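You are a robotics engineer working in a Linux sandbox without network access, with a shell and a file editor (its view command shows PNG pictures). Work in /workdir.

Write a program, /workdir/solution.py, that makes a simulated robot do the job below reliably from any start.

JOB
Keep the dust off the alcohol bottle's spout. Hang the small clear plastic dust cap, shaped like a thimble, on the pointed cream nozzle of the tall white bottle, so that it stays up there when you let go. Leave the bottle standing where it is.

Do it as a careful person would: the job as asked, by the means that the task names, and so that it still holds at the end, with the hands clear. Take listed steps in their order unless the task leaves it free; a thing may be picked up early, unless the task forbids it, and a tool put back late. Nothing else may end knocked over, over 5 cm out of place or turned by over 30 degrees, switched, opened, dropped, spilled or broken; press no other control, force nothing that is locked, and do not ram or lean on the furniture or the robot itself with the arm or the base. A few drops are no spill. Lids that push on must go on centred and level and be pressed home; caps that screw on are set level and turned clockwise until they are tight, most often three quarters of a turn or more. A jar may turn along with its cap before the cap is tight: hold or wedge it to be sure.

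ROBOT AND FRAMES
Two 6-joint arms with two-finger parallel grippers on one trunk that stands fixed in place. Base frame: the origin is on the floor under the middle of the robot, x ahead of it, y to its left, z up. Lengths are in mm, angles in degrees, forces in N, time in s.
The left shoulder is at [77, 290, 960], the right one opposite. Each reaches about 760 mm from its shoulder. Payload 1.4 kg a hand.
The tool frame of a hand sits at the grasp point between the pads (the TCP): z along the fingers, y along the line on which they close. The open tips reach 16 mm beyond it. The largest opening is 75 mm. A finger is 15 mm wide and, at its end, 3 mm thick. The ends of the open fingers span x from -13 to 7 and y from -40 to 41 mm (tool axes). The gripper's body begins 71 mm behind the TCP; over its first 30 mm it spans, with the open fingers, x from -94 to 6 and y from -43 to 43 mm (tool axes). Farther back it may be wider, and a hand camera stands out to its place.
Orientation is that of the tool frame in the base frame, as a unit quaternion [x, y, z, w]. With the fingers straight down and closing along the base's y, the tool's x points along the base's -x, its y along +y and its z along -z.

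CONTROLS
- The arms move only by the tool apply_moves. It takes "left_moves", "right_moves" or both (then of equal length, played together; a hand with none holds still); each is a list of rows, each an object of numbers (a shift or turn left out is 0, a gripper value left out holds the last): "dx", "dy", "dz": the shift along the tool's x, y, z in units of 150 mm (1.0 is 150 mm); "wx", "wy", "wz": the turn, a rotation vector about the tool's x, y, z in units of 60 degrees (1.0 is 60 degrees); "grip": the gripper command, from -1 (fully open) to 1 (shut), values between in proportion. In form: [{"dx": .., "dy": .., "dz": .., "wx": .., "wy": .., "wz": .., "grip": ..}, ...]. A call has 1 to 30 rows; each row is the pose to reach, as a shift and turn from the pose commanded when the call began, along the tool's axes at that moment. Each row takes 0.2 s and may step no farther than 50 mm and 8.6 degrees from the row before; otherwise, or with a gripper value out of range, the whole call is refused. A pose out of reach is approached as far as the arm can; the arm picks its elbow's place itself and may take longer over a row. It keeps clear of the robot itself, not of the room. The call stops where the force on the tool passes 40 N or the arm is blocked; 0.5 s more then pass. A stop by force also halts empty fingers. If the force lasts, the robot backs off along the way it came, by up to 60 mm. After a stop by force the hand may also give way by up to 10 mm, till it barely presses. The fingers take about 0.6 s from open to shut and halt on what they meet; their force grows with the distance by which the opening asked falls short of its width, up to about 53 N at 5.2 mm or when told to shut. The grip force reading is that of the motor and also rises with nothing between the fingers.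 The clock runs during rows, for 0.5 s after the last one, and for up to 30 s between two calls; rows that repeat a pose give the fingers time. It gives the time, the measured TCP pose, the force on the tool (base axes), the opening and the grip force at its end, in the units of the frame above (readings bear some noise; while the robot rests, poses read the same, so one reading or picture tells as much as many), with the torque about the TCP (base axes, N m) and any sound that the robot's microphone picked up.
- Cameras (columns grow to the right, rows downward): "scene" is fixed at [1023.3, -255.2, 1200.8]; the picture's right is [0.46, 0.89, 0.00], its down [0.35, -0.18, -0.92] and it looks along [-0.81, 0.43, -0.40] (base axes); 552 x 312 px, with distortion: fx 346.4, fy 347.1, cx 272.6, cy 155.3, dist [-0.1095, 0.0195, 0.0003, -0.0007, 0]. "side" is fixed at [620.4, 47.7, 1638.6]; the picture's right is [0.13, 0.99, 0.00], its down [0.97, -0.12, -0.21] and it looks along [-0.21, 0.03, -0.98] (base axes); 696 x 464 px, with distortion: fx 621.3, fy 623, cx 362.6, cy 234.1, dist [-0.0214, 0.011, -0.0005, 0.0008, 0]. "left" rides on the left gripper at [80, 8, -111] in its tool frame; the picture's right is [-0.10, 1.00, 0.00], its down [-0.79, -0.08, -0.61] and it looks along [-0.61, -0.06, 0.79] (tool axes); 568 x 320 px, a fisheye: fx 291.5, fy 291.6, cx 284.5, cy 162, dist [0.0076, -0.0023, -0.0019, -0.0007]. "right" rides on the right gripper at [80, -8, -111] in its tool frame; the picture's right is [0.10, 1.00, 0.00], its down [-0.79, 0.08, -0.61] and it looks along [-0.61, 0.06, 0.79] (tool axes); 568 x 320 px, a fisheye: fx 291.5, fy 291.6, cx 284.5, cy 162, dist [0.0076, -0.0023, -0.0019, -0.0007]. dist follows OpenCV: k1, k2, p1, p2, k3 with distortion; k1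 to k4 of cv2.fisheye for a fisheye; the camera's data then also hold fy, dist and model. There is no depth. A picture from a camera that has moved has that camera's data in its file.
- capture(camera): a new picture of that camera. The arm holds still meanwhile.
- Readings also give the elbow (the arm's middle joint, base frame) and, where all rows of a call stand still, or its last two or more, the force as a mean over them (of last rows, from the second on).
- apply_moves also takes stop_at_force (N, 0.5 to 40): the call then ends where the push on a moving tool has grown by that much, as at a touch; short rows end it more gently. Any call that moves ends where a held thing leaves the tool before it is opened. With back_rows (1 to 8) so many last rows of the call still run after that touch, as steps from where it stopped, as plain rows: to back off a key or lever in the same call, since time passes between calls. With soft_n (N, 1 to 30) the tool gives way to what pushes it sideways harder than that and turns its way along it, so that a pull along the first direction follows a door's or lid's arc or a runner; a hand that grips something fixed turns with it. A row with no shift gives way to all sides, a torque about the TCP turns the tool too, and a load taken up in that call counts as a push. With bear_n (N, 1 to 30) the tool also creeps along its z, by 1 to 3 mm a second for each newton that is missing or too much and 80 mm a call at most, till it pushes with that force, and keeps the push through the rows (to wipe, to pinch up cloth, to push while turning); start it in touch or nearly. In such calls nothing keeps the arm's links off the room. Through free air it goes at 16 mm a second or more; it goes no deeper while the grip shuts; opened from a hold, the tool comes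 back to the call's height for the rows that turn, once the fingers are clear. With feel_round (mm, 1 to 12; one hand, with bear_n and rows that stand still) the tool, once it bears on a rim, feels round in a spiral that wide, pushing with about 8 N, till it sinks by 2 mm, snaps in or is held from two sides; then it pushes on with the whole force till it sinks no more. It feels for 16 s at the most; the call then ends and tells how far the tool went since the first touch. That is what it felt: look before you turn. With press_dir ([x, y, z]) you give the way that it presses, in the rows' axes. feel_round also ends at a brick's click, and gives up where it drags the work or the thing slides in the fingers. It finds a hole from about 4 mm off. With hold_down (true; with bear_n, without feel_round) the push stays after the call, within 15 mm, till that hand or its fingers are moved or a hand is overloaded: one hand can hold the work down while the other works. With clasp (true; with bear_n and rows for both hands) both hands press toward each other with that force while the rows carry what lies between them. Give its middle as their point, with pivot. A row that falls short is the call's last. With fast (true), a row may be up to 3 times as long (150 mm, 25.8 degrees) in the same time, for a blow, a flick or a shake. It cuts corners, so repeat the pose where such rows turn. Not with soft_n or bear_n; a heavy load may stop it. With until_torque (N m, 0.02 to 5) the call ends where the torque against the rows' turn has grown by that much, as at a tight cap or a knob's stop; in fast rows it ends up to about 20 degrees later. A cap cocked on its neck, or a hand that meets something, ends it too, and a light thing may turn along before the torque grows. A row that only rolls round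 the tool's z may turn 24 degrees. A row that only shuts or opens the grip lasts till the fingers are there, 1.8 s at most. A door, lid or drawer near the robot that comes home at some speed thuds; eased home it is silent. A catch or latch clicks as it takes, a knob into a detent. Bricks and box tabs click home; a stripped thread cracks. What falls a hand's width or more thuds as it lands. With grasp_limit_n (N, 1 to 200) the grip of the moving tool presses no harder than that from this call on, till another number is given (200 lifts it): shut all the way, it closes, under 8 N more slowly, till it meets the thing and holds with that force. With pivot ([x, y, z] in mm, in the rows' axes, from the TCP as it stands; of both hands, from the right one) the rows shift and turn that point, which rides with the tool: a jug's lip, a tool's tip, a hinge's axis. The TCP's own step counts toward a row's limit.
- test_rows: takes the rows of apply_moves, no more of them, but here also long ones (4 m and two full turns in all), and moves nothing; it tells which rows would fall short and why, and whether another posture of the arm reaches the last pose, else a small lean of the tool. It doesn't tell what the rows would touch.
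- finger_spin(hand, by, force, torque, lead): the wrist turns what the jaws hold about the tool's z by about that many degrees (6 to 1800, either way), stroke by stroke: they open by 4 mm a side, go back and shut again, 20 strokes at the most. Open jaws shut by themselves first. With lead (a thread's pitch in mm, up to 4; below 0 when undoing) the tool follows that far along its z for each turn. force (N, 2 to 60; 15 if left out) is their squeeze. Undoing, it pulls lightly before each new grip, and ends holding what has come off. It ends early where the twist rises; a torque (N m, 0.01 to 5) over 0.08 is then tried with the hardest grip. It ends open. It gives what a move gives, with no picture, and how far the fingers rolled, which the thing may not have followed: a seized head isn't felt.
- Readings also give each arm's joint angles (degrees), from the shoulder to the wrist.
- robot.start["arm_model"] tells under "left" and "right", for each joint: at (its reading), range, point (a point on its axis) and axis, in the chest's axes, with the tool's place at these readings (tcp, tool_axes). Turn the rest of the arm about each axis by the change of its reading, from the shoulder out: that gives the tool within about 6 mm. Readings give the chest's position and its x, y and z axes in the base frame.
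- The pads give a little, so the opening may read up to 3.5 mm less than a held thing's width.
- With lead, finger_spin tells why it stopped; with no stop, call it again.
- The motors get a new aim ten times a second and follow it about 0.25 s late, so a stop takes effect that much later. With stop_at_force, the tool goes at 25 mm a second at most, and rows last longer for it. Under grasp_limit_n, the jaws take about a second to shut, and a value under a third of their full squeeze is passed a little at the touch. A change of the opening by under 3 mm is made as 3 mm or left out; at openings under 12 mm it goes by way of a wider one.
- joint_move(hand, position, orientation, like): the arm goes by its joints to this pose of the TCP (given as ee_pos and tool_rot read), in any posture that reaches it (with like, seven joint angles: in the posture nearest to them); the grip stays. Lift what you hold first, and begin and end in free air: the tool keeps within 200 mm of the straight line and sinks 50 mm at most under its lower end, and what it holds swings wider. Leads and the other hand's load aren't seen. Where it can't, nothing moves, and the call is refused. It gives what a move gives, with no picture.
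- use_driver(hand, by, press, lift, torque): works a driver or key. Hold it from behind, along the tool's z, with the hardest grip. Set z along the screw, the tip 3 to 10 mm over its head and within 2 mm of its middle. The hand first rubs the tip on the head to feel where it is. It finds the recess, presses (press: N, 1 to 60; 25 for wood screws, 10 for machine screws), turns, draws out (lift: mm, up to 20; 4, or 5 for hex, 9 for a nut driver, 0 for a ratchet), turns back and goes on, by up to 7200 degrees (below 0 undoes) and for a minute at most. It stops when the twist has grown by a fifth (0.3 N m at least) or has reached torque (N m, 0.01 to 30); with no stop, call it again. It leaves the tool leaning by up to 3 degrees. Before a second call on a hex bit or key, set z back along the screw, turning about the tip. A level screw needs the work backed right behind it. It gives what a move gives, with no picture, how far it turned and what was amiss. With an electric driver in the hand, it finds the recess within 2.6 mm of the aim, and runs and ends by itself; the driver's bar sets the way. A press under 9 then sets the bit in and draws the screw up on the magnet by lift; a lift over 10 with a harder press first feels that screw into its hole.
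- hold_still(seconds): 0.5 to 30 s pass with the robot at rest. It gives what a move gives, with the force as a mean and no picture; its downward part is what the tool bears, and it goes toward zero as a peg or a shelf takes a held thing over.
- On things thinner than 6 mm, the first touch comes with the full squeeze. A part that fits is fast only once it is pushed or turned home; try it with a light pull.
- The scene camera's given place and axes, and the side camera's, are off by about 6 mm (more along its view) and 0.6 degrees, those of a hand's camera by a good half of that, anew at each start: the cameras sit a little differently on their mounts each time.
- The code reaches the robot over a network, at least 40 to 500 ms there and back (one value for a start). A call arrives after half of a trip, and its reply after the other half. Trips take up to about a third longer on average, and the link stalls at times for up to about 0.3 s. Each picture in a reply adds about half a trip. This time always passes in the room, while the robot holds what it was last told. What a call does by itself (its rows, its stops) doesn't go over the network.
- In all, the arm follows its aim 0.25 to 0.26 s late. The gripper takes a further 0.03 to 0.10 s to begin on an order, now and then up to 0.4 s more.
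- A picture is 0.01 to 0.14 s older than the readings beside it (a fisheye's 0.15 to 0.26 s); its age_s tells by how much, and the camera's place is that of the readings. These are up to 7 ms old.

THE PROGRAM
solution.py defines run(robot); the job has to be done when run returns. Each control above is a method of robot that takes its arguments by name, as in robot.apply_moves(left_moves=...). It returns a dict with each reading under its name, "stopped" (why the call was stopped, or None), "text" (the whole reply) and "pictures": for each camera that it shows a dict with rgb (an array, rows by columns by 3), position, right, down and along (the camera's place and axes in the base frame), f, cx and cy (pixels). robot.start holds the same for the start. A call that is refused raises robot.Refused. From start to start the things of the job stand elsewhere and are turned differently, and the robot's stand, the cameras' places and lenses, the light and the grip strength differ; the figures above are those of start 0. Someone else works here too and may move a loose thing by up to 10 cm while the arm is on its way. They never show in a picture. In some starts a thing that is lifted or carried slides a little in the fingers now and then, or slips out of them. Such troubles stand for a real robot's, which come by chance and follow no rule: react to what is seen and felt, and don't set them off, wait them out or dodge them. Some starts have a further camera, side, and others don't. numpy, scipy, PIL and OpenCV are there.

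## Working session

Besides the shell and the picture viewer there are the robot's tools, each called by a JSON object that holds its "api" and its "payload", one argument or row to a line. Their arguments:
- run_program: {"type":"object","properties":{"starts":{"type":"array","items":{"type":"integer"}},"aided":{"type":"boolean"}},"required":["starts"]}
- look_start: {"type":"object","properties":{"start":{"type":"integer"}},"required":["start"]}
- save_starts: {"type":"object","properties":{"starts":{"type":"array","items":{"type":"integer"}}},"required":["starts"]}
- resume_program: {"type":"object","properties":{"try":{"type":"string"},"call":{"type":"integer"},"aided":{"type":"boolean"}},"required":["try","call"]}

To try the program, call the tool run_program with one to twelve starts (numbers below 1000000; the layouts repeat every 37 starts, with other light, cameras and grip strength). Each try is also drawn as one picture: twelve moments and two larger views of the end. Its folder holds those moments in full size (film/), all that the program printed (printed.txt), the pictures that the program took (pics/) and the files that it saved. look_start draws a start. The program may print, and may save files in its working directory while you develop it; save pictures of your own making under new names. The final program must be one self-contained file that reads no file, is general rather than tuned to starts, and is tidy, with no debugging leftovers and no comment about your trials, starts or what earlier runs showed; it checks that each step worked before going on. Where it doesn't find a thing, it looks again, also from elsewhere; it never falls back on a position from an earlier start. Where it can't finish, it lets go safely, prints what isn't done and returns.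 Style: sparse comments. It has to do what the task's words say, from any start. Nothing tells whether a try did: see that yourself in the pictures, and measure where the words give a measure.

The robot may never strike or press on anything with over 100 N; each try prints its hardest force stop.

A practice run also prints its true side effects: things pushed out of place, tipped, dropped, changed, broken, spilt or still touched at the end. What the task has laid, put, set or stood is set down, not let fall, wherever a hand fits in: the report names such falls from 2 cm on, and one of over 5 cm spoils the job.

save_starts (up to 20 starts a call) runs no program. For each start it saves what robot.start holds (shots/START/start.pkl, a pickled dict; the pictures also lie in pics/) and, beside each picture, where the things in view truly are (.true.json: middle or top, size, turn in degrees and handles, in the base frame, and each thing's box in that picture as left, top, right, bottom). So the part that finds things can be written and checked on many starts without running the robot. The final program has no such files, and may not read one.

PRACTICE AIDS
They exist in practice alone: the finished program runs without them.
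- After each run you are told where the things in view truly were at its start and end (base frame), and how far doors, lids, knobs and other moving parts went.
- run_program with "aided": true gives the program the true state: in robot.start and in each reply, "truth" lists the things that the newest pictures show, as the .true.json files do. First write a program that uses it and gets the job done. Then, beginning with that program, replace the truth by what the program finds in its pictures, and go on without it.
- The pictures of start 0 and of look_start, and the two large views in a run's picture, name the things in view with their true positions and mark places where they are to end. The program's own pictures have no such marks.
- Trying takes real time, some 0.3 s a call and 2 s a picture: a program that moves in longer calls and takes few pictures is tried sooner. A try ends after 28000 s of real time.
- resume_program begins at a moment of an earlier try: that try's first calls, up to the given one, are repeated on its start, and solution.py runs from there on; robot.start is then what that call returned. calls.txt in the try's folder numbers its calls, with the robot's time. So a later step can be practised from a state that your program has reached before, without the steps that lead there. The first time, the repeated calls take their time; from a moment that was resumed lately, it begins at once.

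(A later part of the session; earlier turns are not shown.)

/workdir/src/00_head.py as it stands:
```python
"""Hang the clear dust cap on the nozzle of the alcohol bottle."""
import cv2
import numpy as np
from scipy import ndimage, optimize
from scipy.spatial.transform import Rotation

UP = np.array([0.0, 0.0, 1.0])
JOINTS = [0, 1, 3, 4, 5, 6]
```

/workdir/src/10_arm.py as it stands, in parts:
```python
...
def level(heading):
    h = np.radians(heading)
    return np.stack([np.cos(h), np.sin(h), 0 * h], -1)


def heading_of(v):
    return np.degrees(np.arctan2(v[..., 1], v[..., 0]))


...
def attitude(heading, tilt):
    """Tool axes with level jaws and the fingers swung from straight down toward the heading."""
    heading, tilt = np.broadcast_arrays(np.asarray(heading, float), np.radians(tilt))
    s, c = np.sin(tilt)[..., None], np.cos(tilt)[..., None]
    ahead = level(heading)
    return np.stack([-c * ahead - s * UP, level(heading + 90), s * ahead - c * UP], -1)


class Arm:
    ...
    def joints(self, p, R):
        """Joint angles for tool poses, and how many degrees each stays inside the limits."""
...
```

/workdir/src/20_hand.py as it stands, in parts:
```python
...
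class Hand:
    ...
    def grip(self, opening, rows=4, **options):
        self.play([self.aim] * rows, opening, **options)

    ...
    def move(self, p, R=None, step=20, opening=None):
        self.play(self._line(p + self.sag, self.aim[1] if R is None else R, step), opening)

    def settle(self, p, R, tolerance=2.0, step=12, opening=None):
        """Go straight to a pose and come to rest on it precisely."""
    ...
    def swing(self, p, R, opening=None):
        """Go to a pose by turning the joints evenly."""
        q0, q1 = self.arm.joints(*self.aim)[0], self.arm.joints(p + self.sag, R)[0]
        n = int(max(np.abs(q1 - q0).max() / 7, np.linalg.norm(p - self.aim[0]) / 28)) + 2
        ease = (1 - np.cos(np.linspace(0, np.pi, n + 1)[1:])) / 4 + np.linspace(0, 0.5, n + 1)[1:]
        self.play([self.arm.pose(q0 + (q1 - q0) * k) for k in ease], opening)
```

View /workdir/view/a.png

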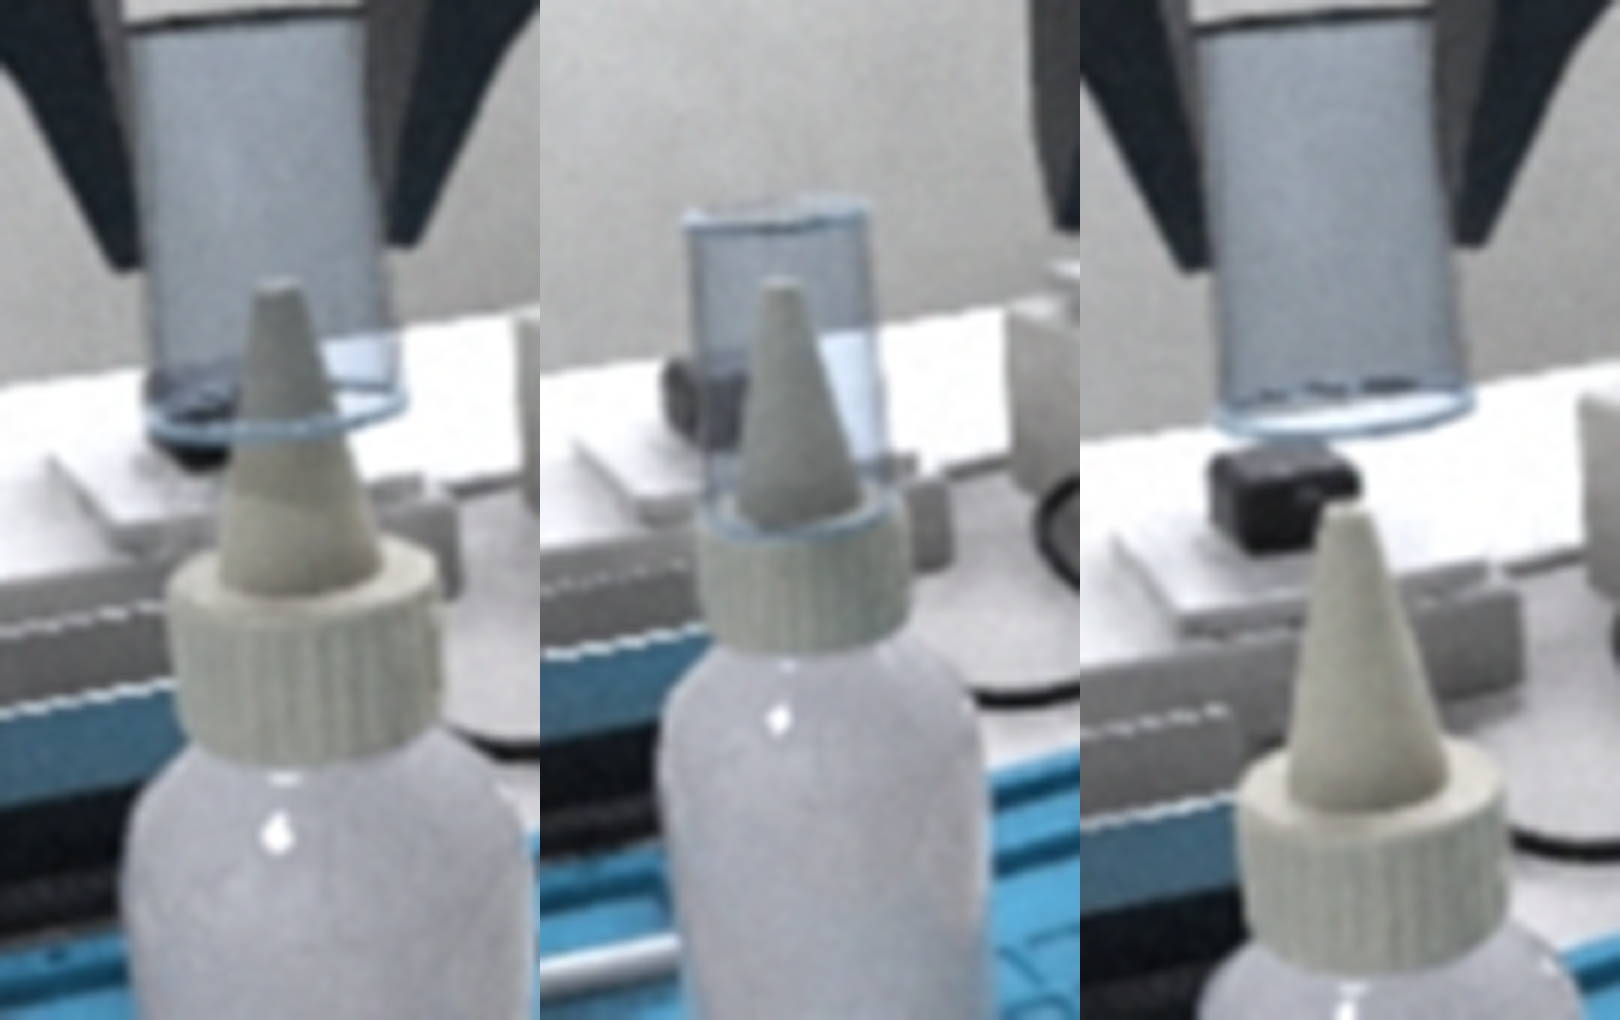

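```bash
cd /workdir; cat > exp5.py <<'E'

import pickle
PICS=[]
def run(robot):
    try: run2(robot)
    except Exception as e: print('EXC',repr(e))
    pickle.dump(PICS,open('log.pkl','wb'))
def run2(robot):
    np.set_printoptions(precision=1,suppress=True,linewidth=200)
    st=robot.start
    T={t['name']:t for t in st['truth']}
    get=lambda n:np.array(T[n]['centre'])
    cap=get('clear dust cap'); bot=get('alcohol bottle cap')
    hands={s:Hand(robot,s) for s in ('left','right')}
    H=hands['right']; out=open('trace.txt','w')
    def pic(tag,cam=None):
        cam=cam or H.side
        r=robot.capture(camera=cam)
        T.update({t['name']:t for t in r['truth']})
        PICS.append((tag,cam,r['pictures'][cam],r.get('truth'),H.p,H.R,H.width))
        print(tag,H.p,H.width,len(r['truth']),get('clear dust cap'),T['clear dust cap']['tilt'],T['clear dust cap']['yaw'],get('alcohol bottle cap'),file=out,flush=True)
        return get('clear dust cap')
    R=attitude(0,45)
    H.swing(cap+[-60,0,110],attitude(0,30)); cap=pic('look'); pic('look','scene')
    H.settle(cap+[-16,0,45],R,opening=48); cap=pic('mid')
    H.settle(cap+[-11,0,22],R); pic('near')
    H.settle(cap+[-11,0,9],R); pic('at')
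    H.grip(0,6,grasp_limit_n=12); pic('shut')
    H.move(cap+[-20,0,70]); pic('lifted')
    spot=np.array([min(cap[0]-50,540),cap[1]-15,750.])
    hs=np.arange(-120,-40,5.); q,m=H.arm.joints(spot+[0,0,28],attitude(hs,-38)); R=attitude(hs[m.argmax()],-38)
    H.swing(spot+[0,0,80],R); pic('turned')
    H.settle(spot+[0,0,40],R); pic('above')
    H.move(spot+[0,0,16],step=4); pic('down')
    H.grip(48)
    H.move(H.p-25*R[:,2]+[0,0,45]); cap=pic('back'); pic('back','scene')
    H.move(H.p+[0,0,40])
    bot=get('alcohol bottle cap')
    use='right' if np.linalg.norm((bot-H.arm.base)[:2])<640 else 'left'
    if use=='left':
        H.swing(np.array([300,-330,1000.]),attitude(0,10)); H=hands['left']
    hd=heading_of(cap-H.arm.base); R=attitude(hd,50)
    G=np.array([0,0,8.])
    top=np.r_[cap[:2],774]
    H.swing(top-60*level(hd)+[0,0,120],attitude(hd,35),opening=48); cap=pic('look2'); top=np.r_[cap[:2],774]
    H.settle(top-30*level(hd)+[0,0,45]-R@G,R); pic('mid2')
    H.settle(top-15*level(hd)+[0,0,20]-R@G,R); pic('near2')
    H.settle(top-R@G,R); pic('at2')
    H.grip(0,6,grasp_limit_n=12); pic('shut2')
    H.move(H.p+[0,0,60]); pic('lifted2')
    hd=heading_of(bot-H.arm.base); R=attitude(hd,52)
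    H.move(np.r_[H.p[:2]-30*level(hd)[:2],925])
    tip=np.r_[get('alcohol bottle cap')[:2],888]
    H.swing(tip-70*level(hd)+[0,0,45]-R@G,R); pic('far3'); tip=np.r_[get('alcohol bottle cap')[:2],888]
    H.settle(tip-35*level(hd)+[0,0,36]-R@G,R); c=pic('mid3'); g=c-H.p
    H.settle(tip+[0,0,17+10]-g,R); pic('over3'); pic('over3','scene')
    H.settle(tip+[0,0,17-8]-g,R); pic('in3')
    H.move(tip+[0,0,17-30]-g,step=4); pic('down3')
    H.grip(48); pic('open3')
    H.move(H.p-50*level(hd)+[0,0,15]); pic('back3'); pic('back3','scene')
E
cat src/00_head.py src/10_arm.py src/20_hand.py exp5.py > solution.py
```

```text
(no output)
```

{"api": "run_program", "payload": {
  "starts": [2,3,5,10,16,21,27,36],
  "aided": true
}}

```text
start 2: the program ran to its end; ended at 99 s after 54 calls; force stops 0; side effects: none; picture: runs/008_start2/film.png
truly, at the start (base frame, mm): clear dust cap middle [537.0, -70.0, 761.0], turned -90.0 degrees; alcohol bottle cap middle [488.0, 41.0, 868.0], turned 16.0 degrees; alcohol bottle middle [488.0, 41.0, 806.0], turned 16.0 degrees; stencil case middle [462.0, 200.0, 754.0], turned -90.0 degrees; plastic pry pick middle [495.0, 200.0, 753.0], turned -90.0 degrees; grey screwdriver middle [479.0, 293.0, 761.0], turned 125.0 degrees; flux syringe cap middle [479.0, 260.0, 762.0], turned 118.0 degrees; earpiece speaker middle [504.0, 248.0, 754.0], turned -89.0 degrees; flux syringe middle [512.0, 278.0, 762.0], turned 118.0 degrees; phone battery middle [567.0, 220.0, 760.0], turned -91.0 degrees; used wick piece middle [501.0, 336.0, 753.0], turned -90.0 degrees; opened phone middle [579.0, 218.0, 757.0], turned -91.0 degrees; toothbrush middle [475.0, 367.0, 758.0], turned 129.0 degrees; scrap shield middle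 [643.0, -253.0, 755.0], turned -120.0 degrees; steel dipping dish middle [655.0, -60.0, 764.0], turned -90.0 degrees; scrap tin middle [655.0, -260.0, 768.0], turned -90.0 degrees
truly, at the end (base frame, mm): clear dust cap middle [488.0, 41.0, 879.0], turned -168.0 degrees; alcohol bottle cap middle [488.0, 41.0, 868.0], turned 16.0 degrees; alcohol bottle middle [488.0, 41.0, 806.0], turned 16.0 degrees; stencil case middle [462.0, 200.0, 754.0], turned -90.0 degrees; plastic pry pick middle [495.0, 200.0, 753.0], turned -90.0 degrees; steel dipping dish middle [655.0, -60.0, 764.0], turned -90.0 degrees; phone battery middle [567.0, 220.0, 760.0], turned -91.0 degrees; opened phone middle [579.0, 218.0, 757.0], turned -91.0 degrees; earpiece speaker middle [504.0, 248.0, 754.0], turned -89.0 degrees; flux syringe cap middle [479.0, 260.0, 762.0], turned 118.0 degrees; marker pen middle [653.0, 172.0, 757.0], turned -1.0 degrees; grey screwdriver middle [479.0, 293.0, 761.0], turned 125.0 degrees; flux syringe middle [512.0, 278.0, 762.0], turned 118.0 degrees; marker pen cap middle [653.0, 222.0, 757.0], turned -1.0 degrees; purple screwdriver middle [671.0, 203.0, 757.0], turned 2.0 degrees; tweezers arm middle [677.0, 211.0, 757.0], turned to -0.0 degrees (shut 0.0, open 3.0)
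truly, parts that move: plate temperature dial turns from 0 (shut) to 270 (open) degrees: 0 at the start, 0 to 0 on the way, 0 at the end; preheating plate switch turns from 0 (shut) to 44 (open) degrees: -0 at the start, -0 to -0 on the way, -0 at the end; tweezers arm turns from 0 (shut) to 3 (open) degrees: -0 at the start, -0 to -0 on the way, -0 at the end

start 3: the program ran to its end; ended at 113 s after 63 calls; force stops 0; side effects: none; picture: runs/008_start3/film.png
truly, at the start (base frame, mm): clear dust cap middle [587.0, -120.0, 761.0], turned -90.0 degrees; alcohol bottle cap middle [516.0, 37.0, 868.0], turned -50.0 degrees; alcohol bottle middle [516.0, 37.0, 806.0], turned -50.0 degrees; stencil case middle [512.0, 150.0, 754.0], turned -90.0 degrees; grey screwdriver middle [529.0, 243.0, 761.0], turned 125.0 degrees; flux syringe cap middle [529.0, 210.0, 762.0], turned 118.0 degrees; plastic pry pick middle [545.0, 150.0, 753.0], turned -90.0 degrees; earpiece speaker middle [554.0, 198.0, 754.0], turned -89.0 degrees; flux syringe middle [562.0, 228.0, 762.0], turned 118.0 degrees; toothbrush middle [525.0, 317.0, 758.0], turned 129.0 degrees; used wick piece middle [551.0, 286.0, 753.0], turned -90.0 degrees; phone battery middle [617.0, 170.0, 760.0], turned -91.0 degrees
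truly, at the end (base frame, mm): clear dust cap middle [516.0, 37.0, 879.0], turned 169.0 degrees; alcohol bottle cap middle [516.0, 37.0, 868.0], turned -50.0 degrees; alcohol bottle middle [516.0, 37.0, 806.0], turned -50.0 degrees; stencil case middle [512.0, 150.0, 754.0], turned -90.0 degrees; plastic pry pick middle [545.0, 150.0, 753.0], turned -90.0 degrees; flux syringe cap middle [529.0, 210.0, 762.0], turned 118.0 degrees; earpiece speaker middle [554.0, 198.0, 754.0], turned -89.0 degrees; phone battery middle [617.0, 170.0, 760.0], turned -91.0 degrees; opened phone middle [629.0, 168.0, 757.0], turned -91.0 degrees; grey screwdriver middle [529.0, 243.0, 761.0], turned 125.0 degrees; flux syringe middle [562.0, 228.0, 762.0], turned 118.0 degrees; marker pen middle [703.0, 122.0, 757.0], turned -1.0 degrees; steel dipping dish middle [705.0, -110.0, 764.0], turned -90.0 degrees; flex cable middle [633.0, 239.0, 755.0], turned -90.0 degrees; marker pen cap middle [703.0, 172.0, 757.0], turned -1.0 degrees; vibration motor middle [681.0, 207.0, 754.0], turned -90.0 degrees
truly, parts that move: tweezers arm turns from 0 (shut) to 3 (open) degrees: -0 at the start, -0 to -0 on the way, -0 at the end; plate temperature dial turns from 0 (shut) to 270 (open) degrees: 0 at the start, 0 to 0 on the way, 0 at the end; preheating plate switch turns from 0 (shut) to 44 (open) degrees: -0 at the start, -0 to -0 on the way, -0 at the end

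start 5: the program ran to its end; ended at 96 s after 58 calls; force stops 0; side effects: none; picture: runs/008_start5/film.png
truly, at the start (base frame, mm): clear dust cap middle [587.0, -70.0, 761.0], turned -90.0 degrees; alcohol bottle cap middle [526.0, 53.0, 868.0], turned 64.0 degrees; alcohol bottle middle [526.0, 53.0, 806.0], turned 64.0 degrees; stencil case middle [512.0, 200.0, 754.0], turned -90.0 degrees; grey screwdriver middle [529.0, 293.0, 761.0], turned 125.0 degrees; flux syringe cap middle [529.0, 260.0, 762.0], turned 118.0 degrees; plastic pry pick middle [545.0, 200.0, 753.0], turned -90.0 degrees; earpiece speaker middle [554.0, 248.0, 754.0], turned -89.0 degrees; flux syringe middle [562.0, 278.0, 762.0], turned 118.0 degrees; toothbrush middle [525.0, 367.0, 758.0], turned 129.0 degrees; used wick piece middle [551.0, 336.0, 753.0], turned -90.0 degrees; phone battery middle [617.0, 220.0, 760.0], turned -91.0 degrees; opened phone middle [629.0, 218.0, 757.0], turned -91.0 degrees; flex cable middle [633.0, 289.0, 755.0], turned -90.0 degrees; steel spatula middle [608.0, 357.0, 755.0], turned 128.0 degrees; charging board middle [627.0, 314.0, 754.0], turned -90.0 degrees
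truly, at the end (base frame, mm): clear dust cap middle [526.0, 53.0, 879.0], turned -158.0 degrees; alcohol bottle cap middle [526.0, 53.0, 868.0], turned 64.0 degrees; alcohol bottle middle [526.0, 53.0, 806.0], turned 64.0 degrees; stencil case middle [512.0, 200.0, 754.0], turned -90.0 degrees; plastic pry pick middle [545.0, 200.0, 753.0], turned -90.0 degrees; steel dipping dish middle [705.0, -60.0, 764.0], turned -90.0 degrees; phone battery middle [617.0, 220.0, 760.0], turned -91.0 degrees; earpiece speaker middle [554.0, 248.0, 754.0], turned -89.0 degrees; flux syringe cap middle [529.0, 260.0, 762.0], turned 118.0 degrees; opened phone middle [629.0, 218.0, 757.0], turned -91.0 degrees; grey screwdriver middle [529.0, 293.0, 761.0], turned 125.0 degrees; marker pen middle [703.0, 172.0, 757.0], turned -1.0 degrees; flux syringe middle [562.0, 278.0, 762.0], turned 118.0 degrees; marker pen cap middle [703.0, 222.0, 757.0], turned -1.0 degrees; purple screwdriver middle [721.0, 203.0, 757.0], turned 2.0 degrees; flex cable middle [633.0, 289.0, 755.0], turned -90.0 degrees
truly, parts that move: preheating plate switch turns from 0 (shut) to 44 (open) degrees: -0 at the start, -0 to -0 on the way, -0 at the end; plate temperature dial turns from 0 (shut) to 270 (open) degrees: 0 at the start, 0 to 0 on the way, 0 at the end; tweezers arm turns from 0 (shut) to 3 (open) degrees: -0 at the start, -0 to -0 on the way, -0 at the end

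start 10: the program ran to its end; ended at 60 s after 34 calls; force stops 1, the hardest at 40 N; side effects: none; picture: runs/008_start10/film.png
truly, at the start (base frame, mm): clear dust cap middle [537.0, -120.0, 761.0], turned -90.0 degrees; alcohol bottle cap middle [623.0, 30.0, 868.0], turned 174.0 degrees; stencil case middle [462.0, 150.0, 754.0], turned -90.0 degrees; grey screwdriver middle [479.0, 243.0, 761.0], turned 125.0 degrees; plastic pry pick middle [495.0, 150.0, 753.0], turned -90.0 degrees; flux syringe cap middle [479.0, 210.0, 762.0], turned 118.0 degrees; earpiece speaker middle [504.0, 198.0, 754.0], turned -89.0 degrees; flux syringe middle [512.0, 228.0, 762.0], turned 118.0 degrees; phone battery middle [567.0, 170.0, 760.0], turned -91.0 degrees; toothbrush middle [475.0, 317.0, 758.0], turned 129.0 degrees; opened phone middle [579.0, 168.0, 757.0], turned -91.0 degrees; alcohol bottle middle [623.0, 30.0, 806.0], turned 174.0 degrees; flex cable middle [583.0, 239.0, 755.0], turned -90.0 degrees; charging board middle [577.0, 264.0, 754.0], turned -90.0 degrees; steel spatula middle [558.0, 307.0, 755.0], turned 128.0 degrees; steel dipping dish middle [655.0, -110.0, 764.0], turned -90.0 degrees
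truly, at the end (base frame, mm): 
truly, parts that move: plate temperature dial turns from 0 (shut) to 270 (open) degrees: 0 at the start, 0 to 0 on the way, 0 at the end; preheating plate switch turns from 0 (shut) to 44 (open) degrees: -0 at the start, -0 to -0 on the way, -0 at the end
EXC Trouble('the left hand stopped: stopped in row 5 (left hand): the force on the tool passed its limit at 40 N (the readings are from after the stop); the commanded pose is now the measured one')

start 16: the program ran to its end; ended at 100 s after 60 calls; force stops 0; side effects: clear cap was dropped, not set down; picture: runs/008_start16/film.png
truly, at the start (base frame, mm): clear dust cap middle [537.0, -20.0, 761.0], turned -90.0 degrees; alcohol bottle cap middle [476.0, 135.0, 868.0], turned -100.0 degrees; alcohol bottle middle [476.0, 135.0, 806.0], turned -100.0 degrees; stencil case middle [462.0, 250.0, 754.0], turned -90.0 degrees; plastic pry pick middle [495.0, 250.0, 753.0], turned -90.0 degrees; flux syringe cap middle [479.0, 310.0, 762.0], turned 118.0 degrees; grey screwdriver middle [478.0, 343.0, 761.0], turned 125.0 degrees; earpiece speaker middle [504.0, 298.0, 754.0], turned -89.0 degrees; flux syringe middle [512.0, 328.0, 762.0], turned 118.0 degrees; phone battery middle [567.0, 270.0, 760.0], turned -91.0 degrees; opened phone middle [579.0, 268.0, 757.0], turned -91.0 degrees; toothbrush middle [475.0, 417.0, 758.0], turned 129.0 degrees; flex cable middle [583.0, 339.0, 755.0], turned -90.0 degrees; charging board middle [577.0, 364.0, 754.0], turned -90.0 degrees; marker pen middle [653.0, 222.0, 757.0], turned -1.0 degrees; steel spatula middle [558.0, 407.0, 755.0], turned 128.0 degrees
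truly, at the end (base frame, mm): clear dust cap middle [438.0, 107.0, 770.0], turned -140.0 degrees; alcohol bottle cap middle [476.0, 135.0, 868.0], turned -100.0 degrees; alcohol bottle middle [476.0, 135.0, 806.0], turned -100.0 degrees; stencil case middle [462.0, 250.0, 754.0], turned -90.0 degrees; plastic pry pick middle [495.0, 250.0, 753.0], turned -90.0 degrees; steel dipping dish middle [655.0, -10.0, 764.0], turned -90.0 degrees; flux syringe cap middle [479.0, 310.0, 762.0], turned 118.0 degrees; earpiece speaker middle [504.0, 298.0, 754.0], turned -89.0 degrees; phone battery middle [567.0, 270.0, 760.0], turned -91.0 degrees; opened phone middle [579.0, 268.0, 757.0], turned -91.0 degrees; grey screwdriver middle [478.0, 343.0, 761.0], turned 125.0 degrees; flux syringe middle [512.0, 328.0, 762.0], turned 118.0 degrees; marker pen middle [653.0, 222.0, 757.0], turned -1.0 degrees; marker pen cap middle [653.0, 272.0, 757.0], turned -1.0 degrees; scrap shield middle [643.0, -203.0, 755.0], turned -120.0 degrees; flex cable middle [583.0, 339.0, 755.0], turned -90.0 degrees
truly, parts that move: plate temperature dial turns from 0 (shut) to 270 (open) degrees: 0 at the start, 0 to 0 on the way, 0 at the end; preheating plate switch turns from 0 (shut) to 44 (open) degrees: -0 at the start, -0 to -0 on the way, -0 at the end

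start 21: the program ran to its end; ended at 115 s after 62 calls; force stops 0; side effects: none; picture: runs/008_start21/film.png
truly, at the start (base frame, mm): clear dust cap middle [637.0, -20.0, 761.0], turned -90.0 degrees; alcohol bottle cap middle [601.0, 130.0, 868.0], turned 169.0 degrees; alcohol bottle middle [601.0, 130.0, 806.0], turned 169.0 degrees; stencil case middle [562.0, 250.0, 754.0], turned -90.0 degrees; grey screwdriver middle [579.0, 343.0, 761.0], turned 125.0 degrees; plastic pry pick middle [595.0, 250.0, 753.0], turned -90.0 degrees; flux syringe cap middle [579.0, 310.0, 762.0], turned 118.0 degrees; earpiece speaker middle [604.0, 298.0, 754.0], turned -89.0 degrees; flux syringe middle [612.0, 328.0, 762.0], turned 118.0 degrees
truly, at the end (base frame, mm): clear dust cap middle [697.0, 201.0, 764.0], turned -35.0 degrees; alcohol bottle cap middle [601.0, 130.0, 868.0], turned 169.0 degrees; alcohol bottle middle [601.0, 130.0, 806.0], turned 169.0 degrees; stencil case middle [562.0, 250.0, 754.0], turned -90.0 degrees; plastic pry pick middle [595.0, 250.0, 753.0], turned -90.0 degrees; flux syringe cap middle [579.0, 310.0, 762.0], turned 118.0 degrees; earpiece speaker middle [604.0, 298.0, 754.0], turned -89.0 degrees; phone battery middle [667.0, 270.0, 760.0], turned -91.0 degrees; grey screwdriver middle [579.0, 343.0, 761.0], turned 125.0 degrees; opened phone middle [679.0, 268.0, 757.0], turned -91.0 degrees; flux syringe middle [612.0, 328.0, 762.0], turned 118.0 degrees; marker pen middle [753.0, 222.0, 757.0], turned -1.0 degrees; flex cable middle [683.0, 339.0, 755.0], turned -90.0 degrees; used wick piece middle [601.0, 386.0, 753.0], turned -90.0 degrees; marker pen cap middle [753.0, 272.0, 757.0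], turned -1.0 degrees; vibration motor middle [731.0, 307.0, 754.0], turned -90.0 degrees
truly, parts that move: plate temperature dial turns from 0 (shut) to 270 (open) degrees: 0 at the start, 0 to 0 on the way, 0 at the end; preheating plate switch turns from 0 (shut) to 44 (open) degrees: -0 at the start, -0 to -0 on the way, -0 at the end; tweezers arm turns from 0 (shut) to 3 (open) degrees: -0 at the start, -0 to -0 on the way, -0 at the end

start 27: the program ran to its end; ended at 91 s after 58 calls; force stops 0; side effects: none; picture: runs/008_start27/film.png
truly, at the start (base frame, mm): clear dust cap middle [587.0, -20.0, 761.0], turned -90.0 degrees; alcohol bottle cap middle [619.0, 167.0, 868.0], turned 106.0 degrees; stencil case middle [512.0, 250.0, 754.0], turned -90.0 degrees; plastic pry pick middle [545.0, 250.0, 753.0], turned -90.0 degrees; grey screwdriver middle [529.0, 343.0, 761.0], turned 125.0 degrees; flux syringe cap middle [529.0, 310.0, 762.0], turned 118.0 degrees; alcohol bottle middle [619.0, 167.0, 806.0], turned 106.0 degrees; earpiece speaker middle [554.0, 298.0, 754.0], turned -89.0 degrees; flux syringe middle [562.0, 328.0, 762.0], turned 118.0 degrees; phone battery middle [617.0, 270.0, 760.0], turned -91.0 degrees; used wick piece middle [551.0, 386.0, 753.0], turned -90.0 degrees; toothbrush middle [525.0, 417.0, 758.0], turned 129.0 degrees; opened phone middle [629.0, 268.0, 757.0], turned -91.0 degrees
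truly, at the end (base frame, mm): clear dust cap middle [619.0, 167.0, 879.0], turned -145.0 degrees; alcohol bottle cap middle [619.0, 167.0, 868.0], turned 106.0 degrees; alcohol bottle middle [619.0, 167.0, 806.0], turned 106.0 degrees; plastic pry pick middle [545.0, 250.0, 753.0], turned -90.0 degrees; stencil case middle [512.0, 250.0, 754.0], turned -90.0 degrees; phone battery middle [617.0, 270.0, 760.0], turned -91.0 degrees; opened phone middle [629.0, 268.0, 757.0], turned -91.0 degrees; earpiece speaker middle [554.0, 298.0, 754.0], turned -89.0 degrees; flux syringe cap middle [529.0, 310.0, 762.0], turned 118.0 degrees; flux syringe middle [562.0, 328.0, 762.0], turned 118.0 degrees; marker pen middle [703.0, 222.0, 757.0], turned -1.0 degrees; grey screwdriver middle [529.0, 343.0, 761.0], turned 125.0 degrees; marker pen cap middle [703.0, 272.0, 757.0], turned -1.0 degrees; flex cable middle [633.0, 339.0, 755.0], turned -90.0 degrees; vibration motor middle [681.0, 307.0, 754.0], turned -90.0 degrees; purple screwdriver middle [721.0, 253.0, 757.0], turned 2.0 degrees
truly, parts that move: plate temperature dial turns from 0 (shut) to 270 (open) degrees: 0 at the start, 0 to 0 on the way, 0 at the end; preheating plate switch turns from 0 (shut) to 44 (open) degrees: -0 at the start, -0 to -0 on the way, -0 at the end; tweezers arm turns from 0 (shut) to 3 (open) degrees: -0 at the start, -0 to -0 on the way, -0 at the end

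start 36: the program ran to its end; ended at 109 s after 57 calls; force stops 0; side effects: none; picture: runs/008_start36/film.png
truly, at the start (base frame, mm): clear dust cap middle [637.0, -70.0, 761.0], turned -90.0 degrees; alcohol bottle cap middle [673.0, 52.0, 868.0], turned 168.0 degrees; stencil case middle [562.0, 200.0, 754.0], turned -90.0 degrees; grey screwdriver middle [579.0, 293.0, 761.0], turned 125.0 degrees; flux syringe cap middle [579.0, 260.0, 762.0], turned 118.0 degrees; plastic pry pick middle [595.0, 200.0, 753.0], turned -90.0 degrees; earpiece speaker middle [604.0, 248.0, 754.0], turned -89.0 degrees; flux syringe middle [612.0, 278.0, 762.0], turned 118.0 degrees; toothbrush middle [575.0, 367.0, 758.0], turned 129.0 degrees; alcohol bottle middle [673.0, 52.0, 806.0], turned 168.0 degrees; phone battery middle [667.0, 220.0, 760.0], turned -91.0 degrees
truly, at the end (base frame, mm): clear dust cap middle [673.0, 52.0, 879.0], turned -174.0 degrees; alcohol bottle cap middle [673.0, 52.0, 868.0], turned 168.0 degrees; alcohol bottle middle [673.0, 52.0, 806.0], turned 168.0 degrees; plastic pry pick middle [595.0, 200.0, 753.0], turned -90.0 degrees; stencil case middle [562.0, 200.0, 754.0], turned -90.0 degrees; phone battery middle [667.0, 220.0, 760.0], turned -91.0 degrees; opened phone middle [679.0, 218.0, 757.0], turned -91.0 degrees; marker pen middle [753.0, 172.0, 757.0], turned -1.0 degrees; earpiece speaker middle [604.0, 248.0, 754.0], turned -89.0 degrees; flux syringe cap middle [579.0, 260.0, 762.0], turned 118.0 degrees; steel dipping dish middle [755.0, -60.0, 764.0], turned -90.0 degrees; marker pen cap middle [753.0, 222.0, 757.0], turned -1.0 degrees; flux syringe middle [612.0, 278.0, 762.0], turned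 118.0 degrees; purple screwdriver middle [771.0, 203.0, 757.0], turned 2.0 degrees; tweezers arm middle [777.0, 211.0, 757.0], turned to -0.0 degrees (shut 0.0, open 3.0); tweezers middle [777.0, 218.0, 754.0], turned -177.0 degrees
truly, parts that move: plate temperature dial turns from 0 (shut) to 270 (open) degrees: 0 at the start, 0 to 0 on the way, 0 at the end; preheating plate switch turns from 0 (shut) to 44 (open) degrees: -0 at the start, -0 to -0 on the way, -0 at the end; tweezers arm turns from 0 (shut) to 3 (open) degrees: -0 at the start, -0 to -0 on the way, -0 at the end
```

```bash
cd /workdir && ls && ls runs && cat src/00_head.py src/10_arm.py src/20_hand.py
```

```text
an1.py
cam.py
crops.py
exp1.py
exp2.py
exp3.py
exp4.py
exp5.py
hand2.py
kin.py
mont.py
pics
reach.py
runs
shots
show.py
solution.py
src
start0
t_arm.py
tab.py
view
003_start1
004_start2
004_start21
004_start4
005_start21
005_start4
006_start21
006_start4
007_start1
007_start6
008_start10
008_start16
008_start2
008_start21
008_start27
008_start3
008_start36
008_start5
"""Hang the clear dust cap on the nozzle of the alcohol bottle."""
import cv2
import numpy as np
from scipy import ndimage, optimize
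from scipy.spatial.transform import Rotation

UP = np.array([0.0, 0.0, 1.0])
JOINTS = [0, 1, 3, 4, 5, 6]


# ---------------------------------------------------------------- kinematics

def unit(v):
    return v / np.linalg.norm(v, axis=-1, keepdims=True)


def turn(vector_deg):
    return Rotation.from_rotvec(vector_deg, degrees=True).as_matrix()


def level(heading):
    h = np.radians(heading)
    return np.stack([np.cos(h), np.sin(h), 0 * h], -1)


def heading_of(v):
    return np.degrees(np.arctan2(v[..., 1], v[..., 0]))


def wrap(deg):
    return (deg + 180) % 360 - 180


def attitude(heading, tilt):
    """Tool axes with level jaws and the fingers swung from straight down toward the heading."""
    heading, tilt = np.broadcast_arrays(np.asarray(heading, float), np.radians(tilt))
    s, c = np.sin(tilt)[..., None], np.cos(tilt)[..., None]
    ahead = level(heading)
    return np.stack([-c * ahead - s * UP, level(heading + 90), s * ahead - c * UP], -1)


class Arm:
    """Kinematics of one arm: a base turn, three parallel pitch joints, wrist yaw and roll."""

    def __init__(self, start, side):
        model = start["arm_model"][side]
        chest, origin = np.array(start["chest axes"]).T, np.array(start["chest position"])
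        self.at = np.array(model["at"])[JOINTS]
        self.limits = np.array(model["range"])[JOINTS]
        self.points = np.array(model["point"])[JOINTS] @ chest.T + origin
        self.axes = unit(np.array(model["axis"])[JOINTS] @ chest.T)
        self.tcp = chest @ model["tcp"] + origin
        self.tool = Rotation.from_matrix(chest @ np.array(model["tool_axes"]).T).as_matrix()
        self.base = self.points[0] * [1, 1, 0]
        wrist = self.points[5] + self.axes[5] * ((self.points[4] - self.points[5]) @ self.axes[5])
        self.wrist = (wrist - self.tcp) @ self.tool
        self.heading = heading_of(wrist - self.base)
        chain = np.vstack([self.points[1:4], wrist]) - self.base
        chain = chain @ level(self.heading) - 1j * chain[:, 2]
        self.shoulder, self.links = chain[0], np.diff(chain)
        self.yaw, self.roll = self._wrist_angles(self.heading, self.tool)[1:]

    @staticmethod
    def _wrist_angles(heading, R):
        normal, z = level(heading + 90), R[..., 2]
        pitch = np.sum(z * level(heading), -1) - 1j * z[..., 2]
        yaw = np.degrees(np.arcsin(np.clip(np.sum(z * normal, -1), -1, 1)))
        roll = np.degrees(np.arctan2(np.sum(R[..., 0] * normal, -1), np.sum(R[..., 1] * normal, -1)))
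        return pitch / np.abs(pitch), yaw, roll

    def joints(self, p, R):
        """Joint angles for tool poses, and how many degrees each stays inside the limits."""
        w = p + R @ self.wrist - self.base
        heading = heading_of(w)
        pitch, yaw, roll = self._wrist_angles(heading, R)
        l1, l2, l3 = np.abs(self.links)
        span = np.hypot(w[..., 0], w[..., 1]) - 1j * w[..., 2] - l3 * pitch - self.shoulder
        bend = np.arccos(np.clip((np.abs(span) ** 2 - l1 ** 2 - l2 ** 2) / (2 * l1 * l2), -1, 1))
        upper = span / (l1 + l2 * np.exp(1j * bend))
        swing = [np.angle(a / b, deg=True) for a, b in zip((upper, upper * np.exp(1j * bend), pitch), self.links)]
        yaw_sign = np.sign(np.cross(self.axes[4], self.tool[:, 2]) @ self.axes[1])
        q = self.at + wrap(np.stack([
            np.sign(self.axes[0, 2]) * (heading - self.heading),
            swing[0], swing[1] - swing[0], swing[2] - swing[1],
            yaw_sign * (yaw - self.yaw),
            np.sign(self.axes[5] @ self.tool[:, 2]) * (roll - self.roll)], -1))
        q[..., 5] = wrap(q[..., 5])
        room = np.minimum(q - self.limits[:, 0], self.limits[:, 1] - q).min(-1)
        return q, np.minimum(room, np.degrees(bend) - 12)

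    def pose(self, q):
        p, R = self.tcp, self.tool
        for j in range(5, -1, -1):
            r = turn(self.axes[j] * (q[j] - self.at[j]))
            p, R = self.points[j] + r @ (p - self.points[j]), r @ R
        return p, R


# ---------------------------------------------------------------- motion

# A fading shake of the command frees the joints from their friction, so they rest on the aim.
SHAKE = np.outer([1.6, -1.5, 1.4, -1.3, 1.2, -1.1, 1.0, -0.9, 0.8, -0.7, 0.5, 0],
                 [0.35, 1.0, -0.8, -0.55, 0.5, 0.35])
FULL_OPENING = 75.0


class Trouble(Exception):
    """A step did not work out."""


class Hand:
    def __init__(self, robot, side):
        self.robot, self.side = robot, side
        self.arm = Arm(robot.start, side)
        self._read(robot.start)
        self.aim = self.p, self.R
        self.sag = np.zeros(3)

    def _read(self, reply):
        self.p = np.array(reply[self.side + "_ee_pos"])
        self.R = Rotation.from_quat(reply[self.side + "_tool_rot"]).as_matrix()
        self.q = np.array(reply[self.side + "_joint angles"])[JOINTS]
        self.width = reply[self.side + "_width"]

    def play(self, poses, opening=None, **options):
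        path = [self.aim]
        for p, R in poses:
            p0, R0 = path[-1]
            w = Rotation.from_matrix(R @ R0.T).as_rotvec(degrees=True)
            n = int(max(np.linalg.norm(p - p0) / 48, np.linalg.norm(w) / 8.2)) + 1
            path += [(p0 + (p - p0) * k / n, turn(w * k / n) @ R0) for k in range(1, n + 1)]
        for first in range(1, len(path), 30):
            p0, R0 = self.aim
            rows = []
            for p, R in path[first:first + 30]:
                step = np.r_[(p - p0) @ R0 / 150, Rotation.from_matrix(R0.T @ R).as_rotvec(degrees=True) / 60]
                rows.append(dict(zip(("dx", "dy", "dz", "wx", "wy", "wz"), step.tolist())))
                if opening is not None:
                    rows[-1]["grip"] = float(1 - 2 * opening / FULL_OPENING)
            reply = self.robot.apply_moves(**{self.side + "_moves": rows}, **options)
            self._read(reply)
            self.aim = p, R
            if reply["stopped"]:
                self.aim = self.p, self.R
                raise Trouble(f"the {self.side} hand stopped: {reply['stopped']}")

    def grip(self, opening, rows=4, **options):
        self.play([self.aim] * rows, opening, **options)

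    def _line(self, p, R, step):
        p0, R0 = self.aim
        w = Rotation.from_matrix(R @ R0.T).as_rotvec(degrees=True)
        n = int(max(np.linalg.norm(p - p0) / step, np.linalg.norm(w) / 5)) + 1
        return [(p0 + (p - p0) * k / n, turn(w * k / n) @ R0) for k in range(1, n + 1)]

    def move(self, p, R=None, step=20, opening=None):
        self.play(self._line(p + self.sag, self.aim[1] if R is None else R, step), opening)

    def settle(self, p, R, tolerance=2.0, step=12, opening=None):
        """Go straight to a pose and come to rest on it precisely."""
        for _ in range(3):
            q = self.arm.joints(p + self.sag, R)[0]
            self.play(self._line(p + self.sag, R, step) + [self.arm.pose(q + dq) for dq in SHAKE], opening)
            miss = p - self.p
            self.sag = np.clip(self.sag + 0.6 * miss, -8, 8)
            if np.linalg.norm(miss) < tolerance:
                break

    def swing(self, p, R, opening=None):
        """Go to a pose by turning the joints evenly."""
        q0, q1 = self.arm.joints(*self.aim)[0], self.arm.joints(p + self.sag, R)[0]
        n = int(max(np.abs(q1 - q0).max() / 7, np.linalg.norm(p - self.aim[0]) / 28)) + 2
        ease = (1 - np.cos(np.linspace(0, np.pi, n + 1)[1:])) / 4 + np.linspace(0, 0.5, n + 1)[1:]
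        self.play([self.arm.pose(q0 + (q1 - q0) * k) for k in ease], opening)
```

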